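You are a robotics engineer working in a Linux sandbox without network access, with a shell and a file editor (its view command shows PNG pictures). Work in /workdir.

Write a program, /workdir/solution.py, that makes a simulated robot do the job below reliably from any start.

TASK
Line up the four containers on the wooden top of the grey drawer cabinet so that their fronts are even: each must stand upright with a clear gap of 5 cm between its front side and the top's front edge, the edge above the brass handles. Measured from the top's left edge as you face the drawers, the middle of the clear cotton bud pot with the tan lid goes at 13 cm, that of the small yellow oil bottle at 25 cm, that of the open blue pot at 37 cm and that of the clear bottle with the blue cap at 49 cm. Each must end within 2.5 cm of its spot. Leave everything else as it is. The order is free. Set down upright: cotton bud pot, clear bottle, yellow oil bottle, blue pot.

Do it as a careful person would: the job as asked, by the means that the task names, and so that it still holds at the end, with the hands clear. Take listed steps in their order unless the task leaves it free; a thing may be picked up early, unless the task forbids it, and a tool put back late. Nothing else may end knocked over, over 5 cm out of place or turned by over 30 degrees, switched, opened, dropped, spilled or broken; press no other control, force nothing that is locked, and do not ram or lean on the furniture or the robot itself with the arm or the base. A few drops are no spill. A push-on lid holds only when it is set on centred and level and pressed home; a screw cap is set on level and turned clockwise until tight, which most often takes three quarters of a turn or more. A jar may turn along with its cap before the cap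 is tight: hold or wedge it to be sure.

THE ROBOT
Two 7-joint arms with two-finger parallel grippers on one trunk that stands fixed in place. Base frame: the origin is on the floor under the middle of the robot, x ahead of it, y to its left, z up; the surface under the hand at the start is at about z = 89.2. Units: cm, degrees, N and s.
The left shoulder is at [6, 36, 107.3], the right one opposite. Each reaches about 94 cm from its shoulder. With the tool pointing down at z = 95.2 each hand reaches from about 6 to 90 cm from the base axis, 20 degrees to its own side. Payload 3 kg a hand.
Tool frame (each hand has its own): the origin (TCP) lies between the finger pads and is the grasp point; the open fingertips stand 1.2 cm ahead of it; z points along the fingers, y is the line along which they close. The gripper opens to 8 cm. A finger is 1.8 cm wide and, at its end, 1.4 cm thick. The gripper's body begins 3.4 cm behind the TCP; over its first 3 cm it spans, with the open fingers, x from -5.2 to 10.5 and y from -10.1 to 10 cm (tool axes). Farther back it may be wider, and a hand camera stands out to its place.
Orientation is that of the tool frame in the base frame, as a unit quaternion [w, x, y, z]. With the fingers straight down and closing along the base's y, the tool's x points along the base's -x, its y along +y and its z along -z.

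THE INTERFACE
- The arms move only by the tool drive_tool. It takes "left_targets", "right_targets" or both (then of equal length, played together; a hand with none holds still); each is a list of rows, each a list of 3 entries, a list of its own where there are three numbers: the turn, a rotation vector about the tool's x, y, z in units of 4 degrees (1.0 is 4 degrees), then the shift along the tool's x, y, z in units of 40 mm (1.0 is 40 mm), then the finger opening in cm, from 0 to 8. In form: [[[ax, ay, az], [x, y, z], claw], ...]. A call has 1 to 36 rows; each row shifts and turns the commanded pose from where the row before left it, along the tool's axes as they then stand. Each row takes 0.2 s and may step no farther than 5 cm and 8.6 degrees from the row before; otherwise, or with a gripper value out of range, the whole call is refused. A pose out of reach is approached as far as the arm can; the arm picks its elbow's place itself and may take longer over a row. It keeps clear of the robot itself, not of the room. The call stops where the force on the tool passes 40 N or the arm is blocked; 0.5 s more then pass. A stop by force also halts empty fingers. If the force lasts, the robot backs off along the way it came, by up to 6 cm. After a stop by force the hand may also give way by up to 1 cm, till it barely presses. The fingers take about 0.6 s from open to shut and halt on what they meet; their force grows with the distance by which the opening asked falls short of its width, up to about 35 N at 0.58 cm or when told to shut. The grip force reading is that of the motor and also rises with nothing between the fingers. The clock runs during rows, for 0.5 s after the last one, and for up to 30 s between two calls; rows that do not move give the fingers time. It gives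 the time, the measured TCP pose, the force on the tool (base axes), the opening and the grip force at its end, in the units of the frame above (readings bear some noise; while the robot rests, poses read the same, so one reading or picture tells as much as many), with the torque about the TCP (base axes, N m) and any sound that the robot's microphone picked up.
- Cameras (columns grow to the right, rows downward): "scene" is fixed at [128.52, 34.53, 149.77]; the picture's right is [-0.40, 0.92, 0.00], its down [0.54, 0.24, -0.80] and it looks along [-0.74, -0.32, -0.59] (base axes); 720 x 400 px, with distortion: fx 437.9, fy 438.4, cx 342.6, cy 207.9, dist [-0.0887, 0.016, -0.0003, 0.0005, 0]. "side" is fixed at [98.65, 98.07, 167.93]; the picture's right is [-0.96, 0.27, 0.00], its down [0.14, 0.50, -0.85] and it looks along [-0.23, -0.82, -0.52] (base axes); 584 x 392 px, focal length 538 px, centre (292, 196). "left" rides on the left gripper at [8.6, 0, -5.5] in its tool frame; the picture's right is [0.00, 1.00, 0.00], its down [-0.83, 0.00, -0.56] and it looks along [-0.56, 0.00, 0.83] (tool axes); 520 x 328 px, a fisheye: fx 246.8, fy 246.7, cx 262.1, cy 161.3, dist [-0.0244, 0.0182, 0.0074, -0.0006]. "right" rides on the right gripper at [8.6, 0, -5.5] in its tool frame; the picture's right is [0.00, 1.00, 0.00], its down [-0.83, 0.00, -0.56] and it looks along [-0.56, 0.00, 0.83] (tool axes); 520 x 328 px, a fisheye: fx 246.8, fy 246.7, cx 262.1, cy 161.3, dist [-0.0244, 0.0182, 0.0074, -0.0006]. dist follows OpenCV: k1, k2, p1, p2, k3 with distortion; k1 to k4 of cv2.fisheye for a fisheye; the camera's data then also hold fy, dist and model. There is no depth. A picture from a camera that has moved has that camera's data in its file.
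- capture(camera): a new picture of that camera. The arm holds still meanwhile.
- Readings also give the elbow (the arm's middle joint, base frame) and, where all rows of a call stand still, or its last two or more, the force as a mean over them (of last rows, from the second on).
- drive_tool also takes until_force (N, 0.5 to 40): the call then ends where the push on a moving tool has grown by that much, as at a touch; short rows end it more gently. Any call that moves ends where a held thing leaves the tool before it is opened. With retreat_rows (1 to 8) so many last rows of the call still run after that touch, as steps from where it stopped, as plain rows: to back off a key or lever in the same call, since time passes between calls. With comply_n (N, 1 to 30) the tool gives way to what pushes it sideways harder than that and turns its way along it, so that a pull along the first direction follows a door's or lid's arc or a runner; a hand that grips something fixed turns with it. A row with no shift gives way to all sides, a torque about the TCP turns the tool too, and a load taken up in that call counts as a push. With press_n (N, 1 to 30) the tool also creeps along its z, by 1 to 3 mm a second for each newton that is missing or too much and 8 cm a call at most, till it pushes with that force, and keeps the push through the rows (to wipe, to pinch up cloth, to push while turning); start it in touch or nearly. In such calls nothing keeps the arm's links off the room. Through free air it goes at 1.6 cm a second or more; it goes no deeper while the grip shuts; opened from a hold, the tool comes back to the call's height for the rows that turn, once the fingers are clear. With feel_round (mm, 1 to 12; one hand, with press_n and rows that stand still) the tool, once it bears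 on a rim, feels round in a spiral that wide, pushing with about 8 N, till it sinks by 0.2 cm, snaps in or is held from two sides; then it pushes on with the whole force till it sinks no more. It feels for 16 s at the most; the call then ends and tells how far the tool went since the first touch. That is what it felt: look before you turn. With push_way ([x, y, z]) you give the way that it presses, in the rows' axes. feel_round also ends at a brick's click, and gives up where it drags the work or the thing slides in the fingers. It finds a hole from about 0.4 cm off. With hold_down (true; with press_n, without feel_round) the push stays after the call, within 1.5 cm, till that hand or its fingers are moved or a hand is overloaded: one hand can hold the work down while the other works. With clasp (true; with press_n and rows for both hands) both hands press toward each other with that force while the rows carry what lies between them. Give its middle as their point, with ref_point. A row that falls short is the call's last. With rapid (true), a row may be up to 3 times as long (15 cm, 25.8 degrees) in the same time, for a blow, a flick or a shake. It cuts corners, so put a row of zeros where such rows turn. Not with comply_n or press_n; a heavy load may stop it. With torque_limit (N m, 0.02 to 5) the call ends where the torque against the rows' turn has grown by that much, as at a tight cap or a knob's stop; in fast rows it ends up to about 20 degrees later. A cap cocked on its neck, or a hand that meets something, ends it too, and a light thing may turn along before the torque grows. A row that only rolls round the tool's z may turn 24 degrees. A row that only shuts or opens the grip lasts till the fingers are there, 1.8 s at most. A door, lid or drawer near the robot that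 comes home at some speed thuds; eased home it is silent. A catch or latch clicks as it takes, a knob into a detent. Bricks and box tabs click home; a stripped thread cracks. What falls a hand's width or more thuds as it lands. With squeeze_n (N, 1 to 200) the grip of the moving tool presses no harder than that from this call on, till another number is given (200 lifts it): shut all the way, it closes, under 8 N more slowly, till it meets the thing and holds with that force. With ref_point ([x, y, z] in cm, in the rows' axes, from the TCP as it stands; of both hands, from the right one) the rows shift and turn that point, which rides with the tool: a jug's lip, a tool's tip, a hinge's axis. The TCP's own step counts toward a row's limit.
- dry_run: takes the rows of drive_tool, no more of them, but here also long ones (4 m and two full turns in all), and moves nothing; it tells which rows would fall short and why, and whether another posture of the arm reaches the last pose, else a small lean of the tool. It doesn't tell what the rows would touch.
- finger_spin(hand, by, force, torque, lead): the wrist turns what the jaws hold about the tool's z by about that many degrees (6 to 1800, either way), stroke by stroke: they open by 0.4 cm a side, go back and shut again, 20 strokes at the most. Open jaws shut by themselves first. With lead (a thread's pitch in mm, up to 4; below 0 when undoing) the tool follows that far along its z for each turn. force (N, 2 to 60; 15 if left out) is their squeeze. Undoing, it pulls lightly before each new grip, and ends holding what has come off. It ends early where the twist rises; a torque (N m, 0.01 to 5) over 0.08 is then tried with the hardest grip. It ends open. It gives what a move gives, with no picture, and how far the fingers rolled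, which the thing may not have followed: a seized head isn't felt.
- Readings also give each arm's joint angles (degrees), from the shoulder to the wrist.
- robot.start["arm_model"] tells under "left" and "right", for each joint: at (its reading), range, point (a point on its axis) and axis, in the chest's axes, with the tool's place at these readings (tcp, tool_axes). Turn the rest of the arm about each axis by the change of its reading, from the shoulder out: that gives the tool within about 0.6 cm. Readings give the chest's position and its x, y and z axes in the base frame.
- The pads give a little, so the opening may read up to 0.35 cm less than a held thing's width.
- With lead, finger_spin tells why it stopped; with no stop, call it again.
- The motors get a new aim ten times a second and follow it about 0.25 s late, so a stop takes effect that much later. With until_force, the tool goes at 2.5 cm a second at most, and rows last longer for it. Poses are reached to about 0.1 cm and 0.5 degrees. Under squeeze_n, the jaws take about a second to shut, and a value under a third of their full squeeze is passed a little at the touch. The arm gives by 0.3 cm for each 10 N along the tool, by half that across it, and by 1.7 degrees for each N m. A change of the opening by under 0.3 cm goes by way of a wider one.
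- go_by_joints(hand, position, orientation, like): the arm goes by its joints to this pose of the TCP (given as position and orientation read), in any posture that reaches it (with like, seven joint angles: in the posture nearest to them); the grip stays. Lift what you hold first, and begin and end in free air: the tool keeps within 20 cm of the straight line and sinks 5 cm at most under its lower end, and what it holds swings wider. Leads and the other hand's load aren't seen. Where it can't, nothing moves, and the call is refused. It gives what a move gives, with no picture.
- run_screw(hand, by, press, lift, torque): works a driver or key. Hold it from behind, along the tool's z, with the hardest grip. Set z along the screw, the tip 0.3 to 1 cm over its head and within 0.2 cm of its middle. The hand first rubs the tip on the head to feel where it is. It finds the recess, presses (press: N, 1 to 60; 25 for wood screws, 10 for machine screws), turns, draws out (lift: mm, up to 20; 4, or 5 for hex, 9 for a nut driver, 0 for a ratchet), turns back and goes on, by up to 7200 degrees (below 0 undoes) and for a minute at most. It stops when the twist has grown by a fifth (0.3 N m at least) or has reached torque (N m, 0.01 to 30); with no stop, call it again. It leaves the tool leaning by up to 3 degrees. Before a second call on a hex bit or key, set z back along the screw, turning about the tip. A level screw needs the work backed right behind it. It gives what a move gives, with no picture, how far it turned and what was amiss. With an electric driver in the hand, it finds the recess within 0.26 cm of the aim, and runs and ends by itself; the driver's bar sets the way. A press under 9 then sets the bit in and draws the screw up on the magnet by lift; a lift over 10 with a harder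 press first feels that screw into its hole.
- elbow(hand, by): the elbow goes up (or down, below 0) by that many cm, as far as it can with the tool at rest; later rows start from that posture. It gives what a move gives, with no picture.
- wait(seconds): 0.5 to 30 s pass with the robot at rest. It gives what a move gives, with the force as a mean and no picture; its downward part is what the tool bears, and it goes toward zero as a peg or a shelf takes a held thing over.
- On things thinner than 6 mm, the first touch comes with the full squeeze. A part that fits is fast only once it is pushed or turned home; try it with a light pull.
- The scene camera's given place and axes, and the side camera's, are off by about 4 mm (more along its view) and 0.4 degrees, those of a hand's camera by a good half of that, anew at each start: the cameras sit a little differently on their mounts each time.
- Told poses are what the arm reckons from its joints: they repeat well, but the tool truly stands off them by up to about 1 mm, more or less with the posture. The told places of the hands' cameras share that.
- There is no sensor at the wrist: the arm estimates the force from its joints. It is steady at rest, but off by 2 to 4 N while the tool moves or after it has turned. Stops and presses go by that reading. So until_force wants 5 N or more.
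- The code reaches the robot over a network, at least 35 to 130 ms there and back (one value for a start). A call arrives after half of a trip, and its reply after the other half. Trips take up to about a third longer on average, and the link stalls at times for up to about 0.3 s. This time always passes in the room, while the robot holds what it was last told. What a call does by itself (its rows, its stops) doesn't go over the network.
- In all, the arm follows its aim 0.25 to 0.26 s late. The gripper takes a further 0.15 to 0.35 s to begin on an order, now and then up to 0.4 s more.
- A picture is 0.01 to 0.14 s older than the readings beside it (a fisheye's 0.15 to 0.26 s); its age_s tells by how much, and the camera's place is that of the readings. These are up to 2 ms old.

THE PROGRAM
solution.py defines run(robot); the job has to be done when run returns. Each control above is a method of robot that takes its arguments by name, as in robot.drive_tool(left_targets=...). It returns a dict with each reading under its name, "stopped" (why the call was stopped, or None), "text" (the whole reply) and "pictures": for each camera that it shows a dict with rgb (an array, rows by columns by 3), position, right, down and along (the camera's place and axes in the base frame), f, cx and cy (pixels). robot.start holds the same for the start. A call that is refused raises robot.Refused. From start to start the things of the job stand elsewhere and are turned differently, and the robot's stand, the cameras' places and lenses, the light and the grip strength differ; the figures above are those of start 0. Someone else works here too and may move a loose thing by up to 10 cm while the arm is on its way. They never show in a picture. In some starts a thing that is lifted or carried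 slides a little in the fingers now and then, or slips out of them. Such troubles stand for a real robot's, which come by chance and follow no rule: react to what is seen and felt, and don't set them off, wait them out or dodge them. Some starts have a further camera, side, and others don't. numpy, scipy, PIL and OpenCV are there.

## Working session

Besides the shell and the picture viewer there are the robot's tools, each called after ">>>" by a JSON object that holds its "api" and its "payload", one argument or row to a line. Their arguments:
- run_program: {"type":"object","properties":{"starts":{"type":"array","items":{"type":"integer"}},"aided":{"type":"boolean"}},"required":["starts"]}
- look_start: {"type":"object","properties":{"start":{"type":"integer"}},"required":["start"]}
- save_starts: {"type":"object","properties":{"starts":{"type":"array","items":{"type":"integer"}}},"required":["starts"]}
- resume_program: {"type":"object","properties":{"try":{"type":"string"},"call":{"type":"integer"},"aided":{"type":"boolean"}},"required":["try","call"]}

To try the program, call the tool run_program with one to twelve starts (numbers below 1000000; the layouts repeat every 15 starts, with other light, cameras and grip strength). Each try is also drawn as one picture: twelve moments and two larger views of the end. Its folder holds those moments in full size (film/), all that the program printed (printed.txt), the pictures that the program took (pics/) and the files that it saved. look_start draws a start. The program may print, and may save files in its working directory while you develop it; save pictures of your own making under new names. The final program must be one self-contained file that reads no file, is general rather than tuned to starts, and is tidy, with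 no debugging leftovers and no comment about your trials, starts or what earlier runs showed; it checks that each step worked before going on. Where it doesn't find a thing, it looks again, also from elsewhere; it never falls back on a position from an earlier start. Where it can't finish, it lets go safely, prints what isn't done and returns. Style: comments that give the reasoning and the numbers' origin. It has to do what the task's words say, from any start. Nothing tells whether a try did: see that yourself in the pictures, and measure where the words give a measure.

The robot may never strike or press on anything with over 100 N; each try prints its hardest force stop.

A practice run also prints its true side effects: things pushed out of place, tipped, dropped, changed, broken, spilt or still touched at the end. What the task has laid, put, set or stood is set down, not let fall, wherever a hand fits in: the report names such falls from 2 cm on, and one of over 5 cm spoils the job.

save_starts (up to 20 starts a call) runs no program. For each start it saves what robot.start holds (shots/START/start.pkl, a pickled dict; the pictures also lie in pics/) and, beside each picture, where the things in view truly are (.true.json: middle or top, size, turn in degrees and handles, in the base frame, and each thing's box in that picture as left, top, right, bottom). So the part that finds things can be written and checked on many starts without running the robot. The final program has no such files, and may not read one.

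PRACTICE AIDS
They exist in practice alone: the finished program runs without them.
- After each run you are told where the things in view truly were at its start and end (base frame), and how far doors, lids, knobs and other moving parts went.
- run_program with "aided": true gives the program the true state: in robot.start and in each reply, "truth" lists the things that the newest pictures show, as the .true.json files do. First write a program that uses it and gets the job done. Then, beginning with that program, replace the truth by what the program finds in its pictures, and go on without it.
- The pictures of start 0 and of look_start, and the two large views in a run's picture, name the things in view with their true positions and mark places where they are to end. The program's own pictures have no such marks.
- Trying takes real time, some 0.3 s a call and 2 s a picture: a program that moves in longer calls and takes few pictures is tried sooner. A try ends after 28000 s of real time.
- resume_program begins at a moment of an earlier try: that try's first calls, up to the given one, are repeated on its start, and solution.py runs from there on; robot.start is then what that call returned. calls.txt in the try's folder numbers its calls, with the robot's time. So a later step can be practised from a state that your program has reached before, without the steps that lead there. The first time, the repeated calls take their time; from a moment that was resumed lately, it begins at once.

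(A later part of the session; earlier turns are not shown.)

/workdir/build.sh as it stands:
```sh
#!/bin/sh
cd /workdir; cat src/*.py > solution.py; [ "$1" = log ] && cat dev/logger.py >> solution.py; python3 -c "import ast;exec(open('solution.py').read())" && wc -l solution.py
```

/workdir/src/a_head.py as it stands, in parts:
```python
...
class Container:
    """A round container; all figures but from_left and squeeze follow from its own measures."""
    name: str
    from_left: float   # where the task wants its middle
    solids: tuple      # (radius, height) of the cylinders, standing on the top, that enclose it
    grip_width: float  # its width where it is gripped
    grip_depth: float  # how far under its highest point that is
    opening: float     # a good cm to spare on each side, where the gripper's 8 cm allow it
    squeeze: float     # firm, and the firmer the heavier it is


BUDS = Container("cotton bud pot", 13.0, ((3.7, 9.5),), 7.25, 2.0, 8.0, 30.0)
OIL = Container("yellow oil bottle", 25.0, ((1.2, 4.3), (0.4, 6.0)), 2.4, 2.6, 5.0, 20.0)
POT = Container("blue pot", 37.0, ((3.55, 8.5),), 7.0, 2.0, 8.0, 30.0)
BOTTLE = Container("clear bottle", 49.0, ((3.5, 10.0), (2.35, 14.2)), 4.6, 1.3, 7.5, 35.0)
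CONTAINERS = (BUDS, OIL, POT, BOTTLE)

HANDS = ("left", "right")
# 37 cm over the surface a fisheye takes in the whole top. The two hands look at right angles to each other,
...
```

```bash
cd /workdir; cat src/d_arms.py src/e_job.py; cat dev/logger.py; cat dev/t_hard.py
```

```text
# ---------------------------------------------------------------- moving the arms

MAX_ROWS, ROW_CM, ROW_DEGREES = 36, 4.0, 4.0  # drive_tool's limit and units
# The way per row of 0.2 s; drive_tool allows 5 cm and 8.6 degrees.
TRAVEL_STEP, NEAR_STEP, CARRY_STEP, TOUCH_STEP, TURN_STEP = 4.0, 2.0, 1.0, 0.4, 7.0
# The force reading is off by up to 4 N in motion, and drifts most on the longer ways.
TOUCH_FORCE, BUMP_FORCE = 7.0, 10.0


class Arms:
    """Turns poses into drive_tool's rows, and keeps the latest readings."""

    def __init__(self, robot):
        self.robot, self.state = robot, robot.start
        chest, axes = np.array(robot.start["chest position"]), np.array(robot.start["chest axes"])
        self.shoulders = {hand: chest + robot.start["arm_model"][hand]["point"][0] @ axes for hand in HANDS}
        self.opening = dict.fromkeys(HANDS, FULL_OPENING)  # what every row asks of the fingers

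    def frame(self, hand):
        w, x, y, z = self.state[f"{hand}_orientation"]
        return np.array(self.state[f"{hand}_position"]), Rotation.from_quat([x, y, z, w])

    def pose(self, hand):
        position, rotation = self.frame(hand)
        _, closing, fingers = rotation.as_matrix().T
        yaw = np.degrees(np.arctan2(-closing[0], closing[1]))
        return np.array([*position, yaw, np.degrees(np.arctan2(fingers[:2] @ heading(yaw), -fingers[2]))])

    def width(self, hand):
        return self.state[f"{hand}_width"]

    def within_reach(self, hand, pose):
        """The pose, drawn level toward the shoulder by as much as it is out of reach."""
        pose = np.array(pose, float)
        shoulder = self.shoulders[hand]
        arm = wrist_of(shoulder, pose[:3], tool_rotation(*pose[3:]).apply([0, 0, 1])) - shoulder
        pose[:2] -= unit(arm[:2]) * max(0.0, np.hypot(*arm[:2]) - np.sqrt((WRIST_REACH + 0.1) ** 2 - arm[2] ** 2))
        return pose

    def spaced(self, hand, poses, step):
        """One pose a row along the way through the given ones, at half the pace in the first row and the last."""
        way = np.array([self.pose(hand), *poses])
        lengths = np.maximum(distance(way[1:, :3], way[:-1, :3]) / step,
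                             distance(way[1:, 3:], way[:-1, 3:]) / min(TURN_STEP, 4.0 * step))
        marks = np.cumsum([0.0, *(lengths + 1e-6)])
        pace = np.array([0.5, *np.ones(int(marks[-1])), 0.5])
        return np.column_stack([np.interp(np.cumsum(pace) / pace.sum() * marks[-1], marks, column) for column in way.T])

    def rows(self, hand, poses):
        position, rotation = self.frame(hand)
        rows = []
        for pose in poses:
            turned = tool_rotation(*pose[3:])
            rows.append([((rotation.inv() * turned).as_rotvec(degrees=True) / ROW_DEGREES).tolist(),
                         (rotation.inv().apply(pose[:3] - position) / ROW_CM).tolist(), self.opening[hand]])
            position, rotation = pose[:3], turned
        return rows

    def can_follow(self, hand, poses):
        return "fall short" not in self.robot.dry_run(**{f"{hand}_targets": self.rows(hand, poses)})["text"]

    def drive(self, hand, rows, **options):
        self.state = self.robot.drive_tool(**{f"{hand}_targets": rows}, **options)
        return not self.state["stopped"]

    def move(self, hand, poses, step, **options):
        """Go through the poses and tell whether the hand arrived: an arm can fall short without a stop."""
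        rows = self.rows(hand, self.spaced(hand, poses, step))
        for first in range(0, len(rows), MAX_ROWS):
            if not self.drive(hand, rows[first:first + MAX_ROWS], **options):
                return False
        return self.is_at(hand, poses[-1])

    def is_at(self, hand, pose):
        """Allows six times the 0.1 cm and 0.5 degrees to which poses are reached."""
        now = self.pose(hand)
        return distance(now[:3], pose[:3]) < 0.6 and distance(now[3:], pose[3:]) < 3.0

    def rise(self, hand, z, step):
        pose = self.pose(hand)
        return pose[2] > z - 0.2 or self.move(hand, [self.within_reach(hand, [*pose[:2], z, *pose[3:]])], step)

    def park(self, hand, by_way_of=()):
        self.opening[hand] = FULL_OPENING
        return self.is_at(hand, PARKED[hand]) or self.move(hand, [*by_way_of, PARKED[hand]], TRAVEL_STEP)

    def fingers(self, hand, opening, **options):
        """The first row lasts till the fingers are there; the others let the grip settle."""
        self.opening[hand] = opening
        self.drive(hand, [[[0, 0, 0], [0, 0, 0], opening]] * 3, **options)


# ---------------------------------------------------------------- looking

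# Changes to the parking poses, for a second and a third look at the top from higher up and farther back.
OTHER_OUTLOOKS = ([-8.0, 0.0, 6.0, 20.0, 0.0], [-4.0, 0.0, 8.0, -25.0, -10.0])
# (hand, u, v, yaw from the direction of v) for steep looks between the containers, from four sides. They are taken
# 35 cm over the top, which clears the 30 cm of the parts cabinet.
LOOKOUTS = (("left", 20.0, 2.0, -5.0), ("right", 52.0, 20.0, 75.0), ("left", 2.0, 8.0, -40.0), ("right", 40.0, 14.0, 35.0))


class Eyes:
    """Takes the pictures and keeps what is known from them."""

    def __init__(self, robot, arms):
        self.robot, self.arms = robot, arms
        self.cameras = {hand: Camera(robot.start["pictures"][hand], *arms.frame(hand)) for hand in HANDS}
        self.top = None
        self.surveyed = {}     # each container's place in the latest survey
        self.corrections = {}  # its place in a survey, with where a close look then showed it
        self.alarms = []       # places at which a stray container has been reported

    def view(self, hand):
        return View(self.robot.capture(camera=hand)["pictures"][hand], self.cameras[hand], self.arms.width(hand))

    def find_top(self):
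        """Calibrate the cameras and measure the top, if need be from other places. Gives it, or None."""
        taken = {hand: [View(self.robot.start["pictures"][hand], self.cameras[hand], self.arms.width(hand))]
                 for hand in HANDS}
        for change in (np.zeros(5), *OTHER_OUTLOOKS):
            for hand in HANDS:
                self.arms.move(hand, [PARKED[hand] + change], TRAVEL_STEP)
            for hand in HANDS:
                taken[hand].append(self.view(hand))
                self.cameras[hand].calibrate(taken[hand])  # against several backgrounds, so that none misleads
            self.top = find_top([taken[hand][-1] for hand in HANDS])
            if self.top:
                break
        return self.top

    def survey(self):
        """With both hands parked: the places of the containers that are seen standing upright on the top."""
        views = [self.view(hand) for hand in HANDS]
        found = {item: locate(views, item, self.top) for item in CONTAINERS}
        for hand, u, v, turn in LOOKOUTS:
            doubtful = [item for item, (match, _) in found.items() if match < SURE_MATCH]
            if not doubtful:
                break
            pose = [*at_height(self.top.to_base([u, v]), 35.0), self.top.yaw + turn, 0.0]
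            self.arms.move(hand, [self.arms.within_reach(hand, pose)], TRAVEL_STEP)
            views.append(self.view(hand))
            self.arms.park(hand)
            found.update({item: locate(views, item, self.top) for item in doubtful})
        self.surveyed = {item: at for item, (match, at) in found.items() if match > FAIR_MATCH}
        places = dict(self.surveyed)
        # A close look stays the better measure for as long as the container looks the same from afar.
        for item, (rough, exact) in self.corrections.items():
            if item in places and distance(rough, places[item]) < 0.5:
                places[item] = exact
        return places

    def standing(self, view, item, near):
        """The exact place of a container that a close view shows standing near that place, or None."""
        at, match = fit_outline([view], item, [*near, 0.0], (2.0, 2.0, 0.6))
        if match < FAIR_MATCH or abs(at[2]) > 0.7 or distance(at[:2], near) > 2.5:  # at the search's border it is no fit
            self.corrections.pop(item, None)
            return None
        self.corrections[item] = (self.surveyed[item], at[:2])
        return at[:2]

    def stray(self, views, places):
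        """A container that these views clearly show away from its place, or None.

        One that is merely not seen may be behind the arm. No place is reported twice: a survey follows each report.
        """
        for item, believed in places.items():
            if max(presence(view, item, believed) for view in views) < 0.5:
                match, at = locate(views, item, self.top)
                if match > SURE_MATCH and distance(at, [believed, *self.alarms]).min() > 3.0:
                    self.alarms.append(at)
                    return item
        return None


# ---------------------------------------------------------------- the job

IN_PLACE = 1.2  # about half of the task's 2.5 cm; the rest is for the errors of measuring the top and the container
ROUNDS = 24     # six for each container


class Setback(Exception):
    """A step did not work; the message tells what was seen or felt."""


def require(condition, otherwise):
    if not condition:
        raise Setback(otherwise)


class Job:
    def __init__(self, robot):
        self.arms = Arms(robot)
        self.eyes = Eyes(robot, self.arms)
        self.top = self.planner = None
        self.places = {}

    def gate(self, move, pose):
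        """Where free travel ends on the way to this pose, and begins on the way back.

        It lies above all containers, so far back that a leaning hand's camera sees down to the top, and 14 cm
        from the parts cabinet, which is more than the hand stands out as it turns.
        """
        xy = pose[:2] - 18.0 * np.sin(np.radians(pose[4])) * heading(pose[3])
        xy -= max(self.top.from_base(xy)[1] - (self.top.free_depth - 14.0), 0.0) * self.top.axes[1]
        return self.arms.within_reach(move.hand, [*xy, move.grip.travel_z, *pose[3:]])

    def confirm_place(self, move, view, near):
        """The container's place in a close view, provided that the plan still holds for it."""
        at = self.eyes.standing(view, move.item, near)
        require(at is not None, "it is not where it stood")
        off = distance(at, move.path[0])  # 0.3 cm always fit into LEAST_ROOM
        require(off < 0.3 or (off < 1.0 and self.planner.fits(move, at, self.places)), "it stands off the planned place")
        return at

    def confirm_others(self, move, view):
        """Make sure, with the parked hand's camera as well, that no other container has been moved."""
        stray = self.eyes.stray([view, self.eyes.view(other_hand(move.hand))], without(self.places, move.item))
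        if stray:
            raise Setback(f"the {stray.name} has moved")

    def reach_round(self, move):
        """Bring the open fingers round the container, with a look at the gate and one from just above it."""
        arms, hand, grip = self.arms, move.hand, move.grip
        arms.opening[hand] = move.item.opening
        require(arms.move(hand, [self.gate(move, move.pick(move.path[0]))], TRAVEL_STEP), "the hand did not get to it")
        at = self.confirm_place(move, self.eyes.view(hand), move.path[0])

        lifts = (grip.travel_z - TOP_Z - grip.height, grip.hover)
        way = [arms.within_reach(hand, move.pick(at, lift)) for lift in lifts]
        require(arms.can_follow(hand, way + move.carry_poses()[::3]), "the arm cannot follow the planned way")
        require(arms.move(hand, way, NEAR_STEP, until_force=BUMP_FORCE), "the hand was stopped above it")
        view = self.eyes.view(hand)
        at = self.confirm_place(move, view, at)
        self.confirm_others(move, view)

        # The last correction sideways is made while the fingertips are still above the container.
        way = [arms.within_reach(hand, move.pick(at, lift)) for lift in (grip.hover - 0.7, 0.0)]
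        require(arms.move(hand, way, TOUCH_STEP, until_force=TOUCH_FORCE), "the fingers did not get round it")

    def holds(self, move):
        """The pads give by up to 0.35 cm, and the containers' widths change by as much with the place of the grip."""
        return move.grip.width - 0.7 < self.arms.width(move.hand) < move.item.grip_width + 0.35

    def carry(self, move):
        """Grip, lift and carry in legs of under 9 cm, before each of which the hold is felt and seen."""
        arms, hand = self.arms, move.hand
        arms.fingers(hand, 0.0, squeeze_n=move.item.squeeze)
        require(self.holds(move), "the fingers did not shut on it")
        require(arms.rise(hand, arms.pose(hand)[2] + LIFT, TOUCH_STEP), "it did not come up")
        length = distance(move.path[1:], move.path[:-1]).sum()
        for leg in np.array_split(move.carry_poses()[1:], 1 + int(length / 9.0)):
            view = self.eyes.view(hand)
            held = move.grip.held_at(arms.pose(hand))
            seen, _ = fit_outline([view], move.item, [*held[:2], LIFT / 2], (0.5, 0.5, 0.8 * LIFT))
            # A small slide does no harm, but a container that drags along the top may tip.
            require(self.holds(move) and seen[2] > 0.4 * LIFT, "it slid in the fingers")
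            self.confirm_others(move, view)
            require(arms.move(hand, leg, CARRY_STEP), "the carry was stopped")

    def let_go(self, move):
        """From any point of a move: set down what is held, open, go straight up and park."""
        arms, hand, grip = self.arms, move.hand, move.grip
        if arms.opening[hand] == 0.0:
            if arms.width(hand) > 1.0:
                # Aim 1 mm into the top; the touch ends it, early if the container has slid down.
                down = arms.pose(hand)
                down[2] = TOP_Z + grip.height - 0.1
                arms.move(hand, [down], TOUCH_STEP, until_force=TOUCH_FORCE)
            for _ in range(3):
                arms.fingers(hand, move.item.opening)
                if arms.width(hand) > move.item.opening - 0.3:
                    break
        arms.rise(hand, TOP_Z + move.item.height + HOVER, CARRY_STEP)
        arms.rise(hand, grip.travel_z, NEAR_STEP)
        arms.park(hand, [self.gate(move, arms.pose(hand))])

    def look_round(self):
        require(all([self.arms.park(hand) for hand in HANDS]), "a hand did not get back to its parking place")
        self.places = self.eyes.survey()

    def undone(self):
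        return [item for item in CONTAINERS
                if item not in self.places or distance(self.places[item], self.top.spot(item)) > IN_PLACE]

    def line_up(self):
        self.top = self.eyes.find_top()
        require(self.top, "the cabinet's wooden top was not found")
        self.planner = Planner(self.top, self.arms.shoulders)
        self.look_round()
        for _ in range(ROUNDS):
            move = self.planner.next_move(self.places, [item for item in self.undone() if item in self.places])
            if move is None:
                break
            try:
                self.reach_round(move)
                self.carry(move)
            except Setback as setback:
                print(f"The {move.item.name}: {setback}. Looking again.")
                self.planner.setbacks.append((move.hand, move.grip))
            finally:
                self.let_go(move)
            self.look_round()  # this also checks the container just set down, and all before it

    def report(self):
        for item in self.undone():
            if item in self.places:
                off = distance(self.places[item], self.top.spot(item))
                print(f"Not done: the {item.name} was last seen {off:.1f} cm from its spot.")
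            else:
                print(f"Not done: the {item.name} was not seen standing on the top.")
        if not self.undone():
            print("All four containers stand on their spots.")


def run(robot):
    job = Job(robot)
    try:
        job.line_up()
    except (Setback, robot.Refused) as reason:
        print(f"Stopped: {reason}.")
    job.report()


import pickle,builtins,sys as _sys
SAVED=[]; np.set_printoptions(suppress=True)
def log(*a):
    with open('log.txt','a') as f: builtins.print(*a,file=f)
def print(*a):
    log('PRINT',*a); builtins.print(*a)
def _wrap(owner,name,show):
    get=(lambda:owner[name]) if isinstance(owner,dict) else (lambda:getattr(owner,name))
    f=get()
    def g(*a,**k):
        r=f(*a,**k); t=show(r,*a)
        if t: log(t)
        return r
    owner.__setitem__(name,g) if isinstance(owner,dict) else setattr(owner,name,g)
_wrap(Planner,'next_move',lambda m,*a:m and 'MOVE %s %s t%d s%.1f y%d>%d c%.1f %s>%s'%(m.item.name,m.hand,m.grip.tilt,m.grip.short,m.yaws[0],m.yaws[-1],m.cost,m.path[0].round(2),m.path[-1].round(2)))
_wrap(globals(),'locate',lambda r,v,item,top:'    locate %s n%d q%.2f %s'%(item.name,len(v),r[0],None if r[1] is None else r[1].round(2)))
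_wrap(globals(),'fit_outline',lambda r,v,item,at,reach:_sys._getframe(2).f_code.co_name!='locate' and '    fit %s %s -> %s f%.2f p%.2f'%(item.name,np.round(at,2),r[0].round(2),r[1],presence(v[0],item,r[0][:2])))
_wrap(globals(),'find_top',lambda r,v:'TOP %s shifts %s'%(r,[x.camera.shift.round(2) for x in v]))
class Log:
    def __init__(s,r):
        s.r=r; s.start=r.start; s.Refused=r.Refused; s.T={}; s.upd(r.start); s.last=r.start
    def upd(s,r):
        for t in r.get('truth',[]):
            o=s.T.get(t['name'])
            if o and 'size' in t and (o['centre']!=t['centre'] or o['tilt']!=t['tilt']): log('        truth',t['name'],o['centre'],'->',t['centre'],'tilt',t['tilt'],'yaw',t['yaw'])
            s.T[t['name']]=t
    def __getattr__(s,n):
        def f(**k):
            r=getattr(s.r,n)(**k); s.upd(r)
            if n=='drive_tool':
                s.last=r; h='left' if 'left_targets' in k else 'right'
                log('  t%.1f'%r['t'],h,len(k[h+'_targets']),{a:b for a,b in k.items() if 'targets' not in a} or '',r[h+'_position'],'w',r[h+'_width'],r[h+'_gripper_force'],'F',r[h+'_wrist_force'],'q',[round(x) for x in r[h+'_joint angles']],r['stopped'] or '',{a:b for a,b in r.items() if not a.startswith(('left','right','chest')) and a not in('t','text','stopped','pictures','truth')} or '')
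            if n=='dry_run': log('    dry',r['text'][:300])
            if n=='capture':
                c=k['camera']; p=dict(r['pictures'][c]); p['png']=cv2.imencode('.png',p.pop('rgb'))[1]
                fr=_sys._getframe(2); m=fr.f_locals.get('move')
                SAVED.append(dict(cam=c,tag=(fr.f_code.co_name,m and m.item.name),pic=p,truth=dict(s.T),state={k:v for k,v in s.last.items() if k not in('pictures','truth')}))
                log('    pic',len(SAVED)-1,c,fr.f_code.co_name)
            return r
        return f
_run=run
def run(robot):
    try: _run(Log(robot))
    finally: pickle.dump(SAVED,open('saved.pkl','wb'))
from plantest import *
def go(label,top,pl):
    t0=time.time(); ok,o=solve(top,pl); print(label,ok,show(o),'%.0fs'%(time.time()-t0),flush=True)
for s in (0,7,11): go(s,*layout(s))
top,pl=layout(2); pl[OIL]=top.spot(OIL); pl[BUDS]=np.array([92.8,-9.4]); go('s2',top,pl)
top,pl=layout(1); pl[OIL]=top.spot(OIL)
for d in (93,94.5,96):
    pl[BUDS]=SH['left'][:2]+d*heading(-16); go(d,top,pl)
top,pl=layout(10); pl[BUDS]=top.spot(BUDS)
for uv in ([20.9,35.5],[14,32],[18.2,33]):
    pl[OIL]=top.to_base(uv); go(uv,top,pl)
```

```bash
cd /workdir; python3 - <<'E'
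p='src/a_head.py'
s=open(p).read()
s=s.replace('''    squeeze: float     # firm, and the firmer the heavier it is
''','''    squeeze: float     # firm, and the firmer the heavier it is

    @property
    def radius(self):
        return self.solids[0][0]

    @property
    def height(self):
        return self.solids[-1][1]
''')
open(p,'w').write(s)
E
./build.sh log; cat dev/plantest.py dev/lib.py dev/ev.py; cd dev; time OMP_NUM_THREADS=1 python3 t_hard.py; nproc
```

```text
1116 solution.py
from layouts import *
import time
def solve(top,places,log=None,P=None):
    P=P or Planner(top,SH); places=dict(places); out=[]
    for _ in range(9):
        todo=[c for c in CONTAINERS if np.linalg.norm(places[c]-top.spot(c))>.5]
        if not todo: return True,out
        m=P.next_move(places,todo)
        if m is None: return False,out
        out.append((m,dict(places))); places[m.item]=m.path[-1]
    return False,out
def show(out): return ' | '.join('%s %s t%d s%.1f y%d>%d c%.0f'%(m.item.name[:3],m.hand[0],m.grip.tilt,m.grip.short,m.yaws[0],m.yaws[-1],m.cost) for m,_ in out)
if __name__=='__main__':
  seed=int(sys.argv[1]); rng=np.random.default_rng(seed); N=int(sys.argv[2]); tot=bad=far=0
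  for s in range(seed%2,15,2):
    top,pl=layout(s); t0=time.time(); ok,out=solve(top,pl); print(s,ok,show(out),'%.0fs'%(time.time()-t0),flush=True)
    for m,places in out:
        n=0
        while n<N:
            p=places[m.item]+rng.uniform(5,10)*heading(rng.uniform(0,360)); u,v=top.from_base(p); r=m.item.radius
            if min(u,62-u,v)<r+.5 or v>41.2-r-.5 or any(np.linalg.norm(p-q)<r+o.radius+.5 for o,q in without(places,m.item).items()): continue
            d=[np.linalg.norm(p-SH[h][:2]) for h in HANDS]; n+=1
            if min(d)>93.5: far+=1; continue
            t0=time.time(); ok,o=solve(top,{**places,m.item:p}); tot+=1; bad+=not ok
            if not ok or len(o)>len({m.item for m,_ in o}): print('   ','ok  ' if ok else 'FAIL',m.item.name[:3],'uv %.1f %.1f'%(u,v),'L%.1f R%.1f'%tuple(d),{c.name[:3]:top.from_base(q).round().astype(int).tolist() for c,q in without(places,m.item).items()},show(o),'%.0fs'%(time.time()-t0),flush=True)
  print('total',tot,'bad',bad,'far',far)
import sys; sys.path.insert(0,'/workdir/dev')
from data import *; from mont import mont
import glob as _g
exec(compile(''.join(open(f).read() for f in sorted(_g.glob('/workdir/src/*.py'))),'core','exec'))
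NM={BUDS:'cotton bud pot',OIL:'yellow oil bottle',POT:'blue tool pot',BOTTLE:'cleaning alcohol bottle'}
BY={c.name:c for c in CONTAINERS}
def true_top(T):
    t=T['spares cabinet top']; top=Top(np.zeros(2),t['yaw'],62.,41.); top.corner=np.array(t['centre'][:2])-top.to_base([31,29]); return top
def true_places(T): return {c:np.array(T[n]['centre'][:2]) for c,n in NM.items()}
import sys,re,glob,pickle,numpy as np
G={'cotton bud pot':(-1.5,26.9),'yellow oil bottle':(-11.7,20.2),'blue tool pot':(-18.6,10.1),'cleaning alcohol bottle':(-27.1,1.6)}
for d in sorted(glob.glob(f'/workdir/runs/{sys.argv[1]}_*')):
    T=pickle.load(open(d+'/saved.pkl','rb'))[-1]['truth']; L=open(d+'/log.txt').read()
    err=[round(float(np.linalg.norm(np.subtract(T[n]['centre'][:2],T['spares cabinet top']['centre'][:2])-g)),1) for n,g in G.items()] if T else ''
    print(d.split('_')[-1],err,'maxtilt',max([0]+[int(x) for x in re.findall(r'tilt (\d+)',L)]),'minq',min(re.findall(r'n[2-9] q([\d.]+)',L)),'minfit',min(re.findall(r'\] f([\d.]+)',L)),'n3',len(re.findall(r' n3 q',L)),' '.join('%s%s%s'%(a[:3],h[0].upper(),t) for a,h,t in re.findall(r'MOVE (.*) (left|right) t(\d+)',L)))
0 True cle r t0 s0.0 y30>30 c0 | yel l t28 s0.3 y-55>-25 c4 | cot l t42 s0.5 y-15>-15 c4 | blu l t20 s0.2 y-30>-90 c6 13s
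7 True cot l t10 s0.1 y-20>-20 c1 | yel l t28 s0.3 y-80>-15 c13 | blu r t0 s0.0 y25>25 c1 | cle r t0 s0.0 y20>20 c4 2s
11 True cle r t0 s0.0 y30>30 c0 | yel l t20 s0.2 y-20>-20 c3 | cot l t42 s0.5 y-15>-15 c11 | blu r t0 s0.0 y-5>0 c4 7s
s2 True cot r t48 s1.8 y-15>65 c24 | blu r t0 s0.0 y-35>-10 c2 | cle r t0 s0.0 y25>25 c0 3s
93 True blu r t0 s0.0 y-25>-5 c2 | cot l t48 s0.5 y-15>-15 c9 | cle r t0 s0.0 y25>25 c1 1s
94.5 True cot l t42 s2.9 y-15>0 c25 | blu r t0 s0.0 y-25>-5 c2 | cle r t0 s0.0 y25>25 c1 1s
96 True cot l t55 s2.9 y-20>-65 c40 | blu r t0 s0.0 y-25>-5 c2 | cle r t0 s0.0 y25>25 c1 1s
[20.9, 35.5] True blu l t35 s0.4 y-30>0 c14 | yel r t42 s0.5 y-15>25 c29 | yel l t10 s0.1 y-10>-5 c1 | blu l t35 s0.4 y0>-35 c9 | cle r t0 s0.0 y30>30 c1 13s
[14, 32] True cot l t0 s0.0 y-10>-10 c1 | yel l t48 s1.0 y-5>35 c38 | cot l t0 s0.0 y-10>-10 c1 | blu r t0 s0.0 y-40>35 c3 | cle r t0 s0.0 y30>30 c1 5s
[18.2, 33] True blu r t0 s0.0 y-40>35 c3 | yel l t48 s0.5 y-5>35 c65 | yel l t0 s0.0 y60>15 c21 | cle r t0 s0.0 y30>30 c1 5s
2
real	0m50.610s
user	0m48.824s
sys	0m1.756s
```

>>> {"api": "run_program", "payload": {
  "starts": [0,1,2,7,10,11,14,21],
  "aided": true
}}

```text
start 0: the program ran to its end; ended at 175 s after 109 calls; force stops 0; side effects: none; picture: runs/009_start0/film.png
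truly, at the start (base frame, cm): cotton bud pot middle [93.8, 15.2, 93.9], turned 41.0 degrees; spares cabinet top middle [85.4, -7.6, 88.1], turned -45.0 degrees; cleaning alcohol bottle middle [67.4, -2.0, 96.0], turned 176.0 degrees; yellow oil bottle middle [77.4, 2.7, 92.2], turned 101.0 degrees; blue tool pot middle [80.0, -5.3, 93.5], turned -157.0 degrees; cap middle [67.4, -2.0, 102.1], turned 176.0 degrees; top right parts cabinet drawer middle [90.8, -31.2, 112.5], slid to 0.0 (shut 0.0, open 12.5); middle right parts cabinet drawer middle [90.8, -31.2, 102.7], slid to 0.0 (shut 0.0, open 12.5); top middle parts cabinet drawer middle [99.9, -22.1, 112.5], slid to 0.0 (shut 0.0, open 12.5); bottom right parts cabinet drawer middle [90.8, -31.2, 93.0], slid to 0.0 (shut 0.0, open 12.5)
truly, at the end (base frame, cm): cotton bud pot middle [84.1, 19.3, 93.9], turned 43.0 degrees; spares cabinet top middle [85.4, -7.6, 88.1], turned -45.0 degrees; cleaning alcohol bottle middle [58.3, -5.8, 96.0], turned 176.0 degrees; yellow oil bottle middle [73.7, 12.7, 92.2], turned 145.0 degrees; blue tool pot middle [66.8, 2.3, 93.5], turned 143.0 degrees; cap middle [58.3, -5.8, 102.1], turned 176.0 degrees
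truly, parts that move: top right parts cabinet drawer slides from 0 (shut) to 125 (open) mm: 0 at the start, 0 to 0 on the way, 0 at the end; middle right parts cabinet drawer slides from 0 (shut) to 125 (open) mm: 0 at the start, 0 to 0 on the way, 0 at the end; top middle parts cabinet drawer slides from 0 (shut) to 125 (open) mm: 0 at the start, 0 to 0 on the way, 0 at the end; bottom right parts cabinet drawer slides from 0 (shut) to 125 (open) mm: 0 at the start, 0 to 0 on the way, 0 at the end; top spares cabinet drawer slides from 0 (shut) to 475 (open) mm: 0 at the start, 0 to 0 on the way, 0 at the end; middle middle parts cabinet drawer slides from 0 (shut) to 125 (open) mm: 0 at the start, 0 to 0 on the way, 0 at the end; bottom middle parts cabinet drawer slides from 0 (shut) to 125 (open) mm: 0 at the start, 0 to 0 on the way, 0 at the end; middle left parts cabinet drawer slides from 0 (shut) to 125 (open) mm: 0 at the start, 0 to 0 on the way, 0 at the end
The yellow oil bottle: the carry was stopped. Looking again.
All four containers stand on their spots.

start 1: the program ran to its end; ended at 202 s after 151 calls; force stops 0; side effects: none; picture: runs/009_start1/film.png
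truly, at the start (base frame, cm): cotton bud pot middle [89.7, 10.7, 93.9], turned -136.0 degrees; spares cabinet top middle [78.3, -7.6, 88.1], turned -45.0 degrees; cleaning alcohol bottle middle [57.8, -16.5, 96.0], turned 5.0 degrees; yellow oil bottle middle [80.0, 5.7, 92.2], turned -160.0 degrees; blue tool pot middle [72.7, -13.6, 93.5], turned 18.0 degrees; cap middle [57.8, -16.5, 102.1], turned 5.0 degrees; top right parts cabinet drawer middle [83.7, -31.3, 112.5], slid to 0.0 (shut 0.0, open 12.5); middle right parts cabinet drawer middle [83.7, -31.3, 102.7], slid to 0.0 (shut 0.0, open 12.5); top middle parts cabinet drawer middle [92.8, -22.1, 112.5], slid to 0.0 (shut 0.0, open 12.5); bottom right parts cabinet drawer middle [83.7, -31.3, 93.0], slid to 0.0 (shut 0.0, open 12.5); middle middle parts cabinet drawer middle [92.8, -22.1, 102.7], slid to 0.0 (shut 0.0, open 12.5)
truly, at the end (base frame, cm): cotton bud pot middle [76.7, 18.9, 93.9], turned -137.0 degrees; spares cabinet top middle [78.3, -7.6, 88.1], turned -45.0 degrees; cleaning alcohol bottle middle [51.0, -6.4, 96.0], turned 11.0 degrees; yellow oil bottle middle [66.5, 12.0, 92.2], turned -165.0 degrees; blue tool pot middle [59.6, 2.1, 93.5], turned 38.0 degrees; cap middle [51.0, -6.4, 102.1], turned 11.0 degrees; top right parts cabinet drawer middle [83.7, -31.3, 112.5], slid to 0.0 (shut 0.0, open 12.5)
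truly, parts that move: top right parts cabinet drawer slides from 0 (shut) to 125 (open) mm: 0 at the start, 0 to 0 on the way, 0 at the end; middle right parts cabinet drawer slides from 0 (shut) to 125 (open) mm: 0 at the start, 0 to 0 on the way, 0 at the end; top middle parts cabinet drawer slides from 0 (shut) to 125 (open) mm: 0 at the start, 0 to 0 on the way, 0 at the end; bottom right parts cabinet drawer slides from 0 (shut) to 125 (open) mm: 0 at the start, 0 to 0 on the way, 0 at the end; middle middle parts cabinet drawer slides from 0 (shut) to 125 (open) mm: 0 at the start, 0 to 0 on the way, 0 at the end; top spares cabinet drawer slides from 0 (shut) to 475 (open) mm: 0 at the start, 0 to 0 on the way, 0 at the end; top left parts cabinet drawer slides from 0 (shut) to 125 (open) mm: 0 at the start, 0 to 0 on the way, 0 at the end; middle left parts cabinet drawer slides from 0 (shut) to 125 (open) mm: 0 at the start, 0 to 0 on the way, 0 at the end
The clear bottle: it slid in the fingers. Looking again.
The clear bottle: it slid in the fingers. Looking again.
The clear bottle: it slid in the fingers. Looking again.
All four containers stand on their spots.

start 2: the program ran to its end; ended at 140 s after 97 calls; force stops 0; side effects: none; picture: runs/009_start2/film.png
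truly, at the start (base frame, cm): cotton bud pot middle [85.7, -3.5, 93.9], turned -50.0 degrees; spares cabinet top middle [81.9, -11.1, 88.1], turned -45.0 degrees; cleaning alcohol bottle middle [58.6, -19.2, 96.0], turned 51.0 degrees; yellow oil bottle middle [74.0, 2.3, 92.2], turned -118.0 degrees; blue tool pot middle [76.1, -20.1, 93.5], turned 8.0 degrees; cap middle [58.6, -19.2, 102.1], turned 51.0 degrees; top right parts cabinet drawer middle [87.3, -34.8, 112.5], slid to 0.0 (shut 0.0, open 12.5); middle right parts cabinet drawer middle [87.3, -34.8, 102.7], slid to 0.0 (shut 0.0, open 12.5); top middle parts cabinet drawer middle [96.4, -25.6, 112.5], slid to 0.0 (shut 0.0, open 12.5); bottom right parts cabinet drawer middle [87.3, -34.8, 93.0], slid to 0.0 (shut 0.0, open 12.5)
truly, at the end (base frame, cm): cotton bud pot middle [80.1, 15.6, 93.9], turned -45.0 degrees; spares cabinet top middle [81.9, -11.1, 88.1], turned -45.0 degrees; cleaning alcohol bottle middle [54.4, -9.4, 96.0], turned 51.0 degrees; yellow oil bottle middle [70.0, 8.9, 92.2], turned -118.0 degrees; blue tool pot middle [63.1, -1.1, 93.5], turned 29.0 degrees; cap middle [54.4, -9.4, 102.1], turned 51.0 degrees
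truly, parts that move: top right parts cabinet drawer slides from 0 (shut) to 125 (open) mm: 0 at the start, 0 to 0 on the way, 0 at the end; middle right parts cabinet drawer slides from 0 (shut) to 125 (open) mm: 0 at the start, 0 to 0 on the way, 0 at the end; top middle parts cabinet drawer slides from 0 (shut) to 125 (open) mm: 0 at the start, 0 to 0 on the way, 0 at the end; bottom right parts cabinet drawer slides from 0 (shut) to 125 (open) mm: 0 at the start, 0 to 0 on the way, 0 at the end; top spares cabinet drawer slides from 0 (shut) to 475 (open) mm: 0 at the start, 0 to 0 on the way, 0 at the end; middle middle parts cabinet drawer slides from 0 (shut) to 125 (open) mm: 0 at the start, 0 to 0 on the way, 0 at the end; middle left parts cabinet drawer slides from 0 (shut) to 125 (open) mm: 0 at the start, 0 to 0 on the way, 0 at the end; top left parts cabinet drawer slides from 0 (shut) to 125 (open) mm: 0 at the start, 0 to 0 on the way, 0 at the end
All four containers stand on their spots.

start 7: the program ran to its end; ended at 142 s after 106 calls; force stops 0; side effects: none; picture: runs/009_start7/film.png
truly, at the start (base frame, cm): cotton bud pot middle [72.1, 7.8, 93.9], turned -67.0 degrees; spares cabinet top middle [81.9, -11.1, 88.1], turned -45.0 degrees; cleaning alcohol bottle middle [56.4, -21.5, 96.0], turned -178.0 degrees; yellow oil bottle middle [78.7, -4.0, 92.2], turned -28.0 degrees; blue tool pot middle [74.5, -10.9, 93.5], turned 154.0 degrees; cap middle [56.4, -21.5, 102.1], turned -178.0 degrees; top right parts cabinet drawer middle [87.3, -34.8, 112.5], slid to 0.0 (shut 0.0, open 12.5); middle right parts cabinet drawer middle [87.3, -34.8, 102.7], slid to 0.0 (shut 0.0, open 12.5); top middle parts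 cabinet drawer middle [96.4, -25.6, 112.5], slid to 0.0 (shut 0.0, open 12.5)
truly, at the end (base frame, cm): cotton bud pot middle [80.5, 15.4, 93.9], turned -66.0 degrees; spares cabinet top middle [81.9, -11.1, 88.1], turned -45.0 degrees; cleaning alcohol bottle middle [54.7, -9.7, 96.0], turned -177.0 degrees; yellow oil bottle middle [70.2, 8.8, 92.2], turned 43.0 degrees; blue tool pot middle [63.4, -1.2, 93.5], turned 153.0 degrees; cap middle [54.7, -9.7, 102.1], turned -177.0 degrees
truly, parts that move: top right parts cabinet drawer slides from 0 (shut) to 125 (open) mm: 0 at the start, 0 to 0 on the way, 0 at the end; middle right parts cabinet drawer slides from 0 (shut) to 125 (open) mm: 0 at the start, 0 to 0 on the way, 0 at the end; top middle parts cabinet drawer slides from 0 (shut) to 125 (open) mm: 0 at the start, 0 to 0 on the way, 0 at the end; middle middle parts cabinet drawer slides from 0 (shut) to 125 (open) mm: 0 at the start, 0 to 0 on the way, 0 at the end; bottom right parts cabinet drawer slides from 0 (shut) to 125 (open) mm: 0 at the start, 0 to 0 on the way, 0 at the end; top spares cabinet drawer slides from 0 (shut) to 475 (open) mm: 0 at the start, 0 to 0 on the way, 0 at the end; top left parts cabinet drawer slides from 0 (shut) to 125 (open) mm: 0 at the start, 0 to 0 on the way, 0 at the end; middle left parts cabinet drawer slides from 0 (shut) to 125 (open) mm: 0 at the start, 0 to 0 on the way, 0 at the end
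All four containers stand on their spots.

start 10: the program ran to its end; ended at 176 s after 115 calls; force stops 0; side effects: none; picture: runs/009_start10/film.png
truly, at the start (base frame, cm): cotton bud pot middle [85.3, 13.3, 93.9], turned 37.0 degrees; spares cabinet top middle [78.4, -7.6, 88.1], turned -45.0 degrees; cleaning alcohol bottle middle [60.7, -14.0, 96.0], turned -60.0 degrees; yellow oil bottle middle [85.3, 0.8, 92.2], turned -46.0 degrees; blue tool pot middle [77.4, -12.4, 93.5], turned -104.0 degrees; cap middle [60.7, -14.0, 102.1], turned -60.0 degrees; top right parts cabinet drawer middle [83.7, -31.2, 112.5], slid to 0.0 (shut 0.0, open 12.5); middle right parts cabinet drawer middle [83.7, -31.2, 102.7], slid to 0.0 (shut 0.0, open 12.5); top middle parts cabinet drawer middle [92.9, -22.1, 112.5], slid to 0.0 (shut 0.0, open 12.5); bottom right parts cabinet drawer middle [83.7, -31.2, 93.0], slid to 0.0 (shut 0.0, open 12.5); middle middle parts cabinet drawer middle [92.9, -22.1, 102.7], slid to 0.0 (shut 0.0, open 12.5)
truly, at the end (base frame, cm): cotton bud pot middle [76.7, 19.3, 93.9], turned 35.0 degrees; spares cabinet top middle [78.4, -7.6, 88.1], turned -45.0 degrees; cleaning alcohol bottle middle [51.0, -6.1, 96.0], turned -60.0 degrees; yellow oil bottle middle [66.5, 12.2, 92.2], turned -121.0 degrees; blue tool pot middle [59.6, 2.4, 93.5], turned -24.0 degrees; cap middle [51.0, -6.1, 102.1], turned -60.0 degrees; top right parts cabinet drawer middle [83.7, -31.2, 112.5], slid to 0.0 (shut 0.0, open 12.5)
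truly, parts that move: top right parts cabinet drawer slides from 0 (shut) to 125 (open) mm: 0 at the start, 0 to 0 on the way, 0 at the end; middle right parts cabinet drawer slides from 0 (shut) to 125 (open) mm: 0 at the start, 0 to 0 on the way, 0 at the end; top middle parts cabinet drawer slides from 0 (shut) to 125 (open) mm: 0 at the start, 0 to 0 on the way, 0 at the end; bottom right parts cabinet drawer slides from 0 (shut) to 125 (open) mm: 0 at the start, 0 to 0 on the way, 0 at the end; middle middle parts cabinet drawer slides from 0 (shut) to 125 (open) mm: 0 at the start, 0 to 0 on the way, 0 at the end; top spares cabinet drawer slides from 0 (shut) to 475 (open) mm: 0 at the start, 0 to 0 on the way, 0 at the end; top left parts cabinet drawer slides from 0 (shut) to 125 (open) mm: 0 at the start, 0 to 0 on the way, 0 at the end; middle left parts cabinet drawer slides from 0 (shut) to 125 (open) mm: 0 at the start, 0 to 0 on the way, 0 at the end
The cotton bud pot: it is not where it stood. Looking again.
All four containers stand on their spots.

start 11: the program ran to its end; ended at 149 s after 100 calls; force stops 0; side effects: none; picture: runs/009_start11/film.png
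truly, at the start (base frame, cm): cotton bud pot middle [92.3, 15.5, 93.9], turned -156.0 degrees; spares cabinet top middle [78.4, -7.6, 88.1], turned -45.0 degrees; cleaning alcohol bottle middle [59.9, -3.4, 96.0], turned -2.0 degrees; yellow oil bottle middle [82.0, 4.7, 92.2], turned -6.0 degrees; blue tool pot middle [74.5, -10.1, 93.5], turned 13.0 degrees; cap middle [59.9, -3.4, 102.1], turned -2.0 degrees; top right parts cabinet drawer middle [83.7, -31.2, 112.5], slid to 0.0 (shut 0.0, open 12.5); middle right parts cabinet drawer middle [83.7, -31.2, 102.7], slid to 0.0 (shut 0.0, open 12.5)
truly, at the end (base frame, cm): cotton bud pot middle [76.5, 19.3, 93.9], turned -157.0 degrees; spares cabinet top middle [78.4, -7.6, 88.1], turned -45.0 degrees; cleaning alcohol bottle middle [51.0, -6.2, 96.0], turned -2.0 degrees; yellow oil bottle middle [66.3, 12.5, 92.2], turned -6.0 degrees; blue tool pot middle [59.3, 2.3, 93.5], turned 18.0 degrees; cap middle [51.0, -6.2, 102.1], turned -2.0 degrees; top right parts cabinet drawer middle [83.7, -31.2, 112.5], slid to 0.0 (shut 0.0, open 12.5)
truly, parts that move: top right parts cabinet drawer slides from 0 (shut) to 125 (open) mm: 0 at the start, 0 to 0 on the way, 0 at the end; middle right parts cabinet drawer slides from 0 (shut) to 125 (open) mm: 0 at the start, 0 to 0 on the way, 0 at the end; top spares cabinet drawer slides from 0 (shut) to 475 (open) mm: 0 at the start, 0 to 0 on the way, 0 at the end; middle middle parts cabinet drawer slides from 0 (shut) to 125 (open) mm: 0 at the start, 0 to 0 on the way, 0 at the end; top middle parts cabinet drawer slides from 0 (shut) to 125 (open) mm: 0 at the start, 0 to 0 on the way, 0 at the end; bottom right parts cabinet drawer slides from 0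 (shut) to 125 (open) mm: 0 at the start, 0 to 0 on the way, 0 at the end; bottom middle parts cabinet drawer slides from 0 (shut) to 125 (open) mm: 0 at the start, 0 to 0 on the way, 0 at the end; middle left parts cabinet drawer slides from 0 (shut) to 125 (open) mm: 0 at the start, 0 to 0 on the way, 0 at the end
All four containers stand on their spots.

start 14: the program ran to its end; ended at 133 s after 91 calls; force stops 0; side effects: none; picture: runs/009_start14/film.png
truly, at the start (base frame, cm): cotton bud pot middle [88.0, 15.1, 93.9], turned 178.0 degrees; spares cabinet top middle [81.9, -11.2, 88.1], turned -45.0 degrees; cleaning alcohol bottle middle [67.0, -18.2, 96.0], turned 27.0 degrees; yellow oil bottle middle [74.7, 2.2, 92.2], turned 66.0 degrees; blue tool pot middle [78.4, -11.0, 93.5], turned 34.0 degrees; cap middle [67.0, -18.2, 102.1], turned 27.0 degrees; top right parts cabinet drawer middle [87.2, -34.8, 112.5], slid to 0.0 (shut 0.0, open 12.5); middle right parts cabinet drawer middle [87.2, -34.8, 102.7], slid to 0.0 (shut 0.0, open 12.5)
truly, at the end (base frame, cm): cotton bud pot middle [80.1, 15.7, 93.9], turned 178.0 degrees; spares cabinet top middle [81.9, -11.2, 88.1], turned -45.0 degrees; cleaning alcohol bottle middle [54.5, -9.6, 96.0], turned 27.0 degrees; yellow oil bottle middle [70.0, 8.8, 92.2], turned 66.0 degrees; blue tool pot middle [62.9, -1.1, 93.5], turned 80.0 degrees; cap middle [54.5, -9.6, 102.1], turned 27.0 degrees
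truly, parts that move: top right parts cabinet drawer slides from 0 (shut) to 125 (open) mm: 0 at the start, 0 to 0 on the way, 0 at the end; middle right parts cabinet drawer slides from 0 (shut) to 125 (open) mm: 0 at the start, 0 to 0 on the way, 0 at the end; top spares cabinet drawer slides from 0 (shut) to 475 (open) mm: 0 at the start, 0 to 0 on the way, 0 at the end; top middle parts cabinet drawer slides from 0 (shut) to 125 (open) mm: 0 at the start, 0 to 0 on the way, 0 at the end; middle middle parts cabinet drawer slides from 0 (shut) to 125 (open) mm: 0 at the start, 0 to 0 on the way, 0 at the end; top left parts cabinet drawer slides from 0 (shut) to 125 (open) mm: 0 at the start, 0 to 0 on the way, 0 at the end; middle left parts cabinet drawer slides from 0 (shut) to 125 (open) mm: 0 at the start, 0 to 0 on the way, 0 at the end; bottom middle parts cabinet drawer slides from 0 (shut) to 125 (open) mm: 0 at the start, 0 to 0 on the way, 0 at the end
All four containers stand on their spots.

start 21: the program ran to its end; ended at 191 s after 131 calls; force stops 0; side effects: none; picture: runs/009_start21/film.png
truly, at the start (base frame, cm): cotton bud pot middle [78.8, 10.8, 93.9], turned 157.0 degrees; spares cabinet top middle [78.4, -7.6, 88.1], turned -45.0 degrees; cleaning alcohol bottle middle [61.3, -2.6, 96.0], turned 137.0 degrees; yellow oil bottle middle [71.2, 3.1, 92.2], turned 165.0 degrees; blue tool pot middle [78.7, -11.8, 93.5], turned 151.0 degrees; cap middle [61.3, -2.6, 102.1], turned 137.0 degrees; top right parts cabinet drawer middle [83.7, -31.2, 112.5], slid to 0.0 (shut 0.0, open 12.5); middle right parts cabinet drawer middle [83.7, -31.2, 102.7], slid to 0.0 (shut 0.0, open 12.5); top middle parts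 cabinet drawer middle [92.9, -22.1, 112.5], slid to 0.0 (shut 0.0, open 12.5)
truly, at the end (base frame, cm): cotton bud pot middle [76.6, 19.0, 93.9], turned 157.0 degrees; spares cabinet top middle [78.4, -7.6, 88.1], turned -45.0 degrees; cleaning alcohol bottle middle [51.7, -6.6, 96.0], turned 134.0 degrees; yellow oil bottle middle [66.6, 12.3, 92.2], turned 160.0 degrees; blue tool pot middle [59.5, 2.2, 93.5], turned 169.0 degrees; cap middle [51.7, -6.6, 102.1], turned 134.0 degrees; top right parts cabinet drawer middle [83.7, -31.2, 112.5], slid to 0.0 (shut 0.0, open 12.5)
truly, parts that move: top right parts cabinet drawer slides from 0 (shut) to 125 (open) mm: 0 at the start, 0 to 0 on the way, 0 at the end; middle right parts cabinet drawer slides from 0 (shut) to 125 (open) mm: 0 at the start, 0 to 0 on the way, 0 at the end; top middle parts cabinet drawer slides from 0 (shut) to 125 (open) mm: 0 at the start, 0 to 0 on the way, 0 at the end; top spares cabinet drawer slides from 0 (shut) to 475 (open) mm: 0 at the start, 0 to 0 on the way, 0 at the end; top left parts cabinet drawer slides from 0 (shut) to 125 (open) mm: 0 at the start, 0 to 0 on the way, 0 at the end; middle left parts cabinet drawer slides from 0 (shut) to 125 (open) mm: 0 at the start, 0 to 0 on the way, 0 at the end; middle middle parts cabinet drawer slides from 0 (shut) to 125 (open) mm: 0 at the start, 0 to 0 on the way, 0 at the end; bottom left parts cabinet drawer slides from 0 (shut) to 125 (open) mm: 0 at the start, 0 to 0 on the way, 0 at the end
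The blue pot: it slid in the fingers. Looking again.
The blue pot: it slid in the fingers. Looking again.
All four containers stand on their spots.
```

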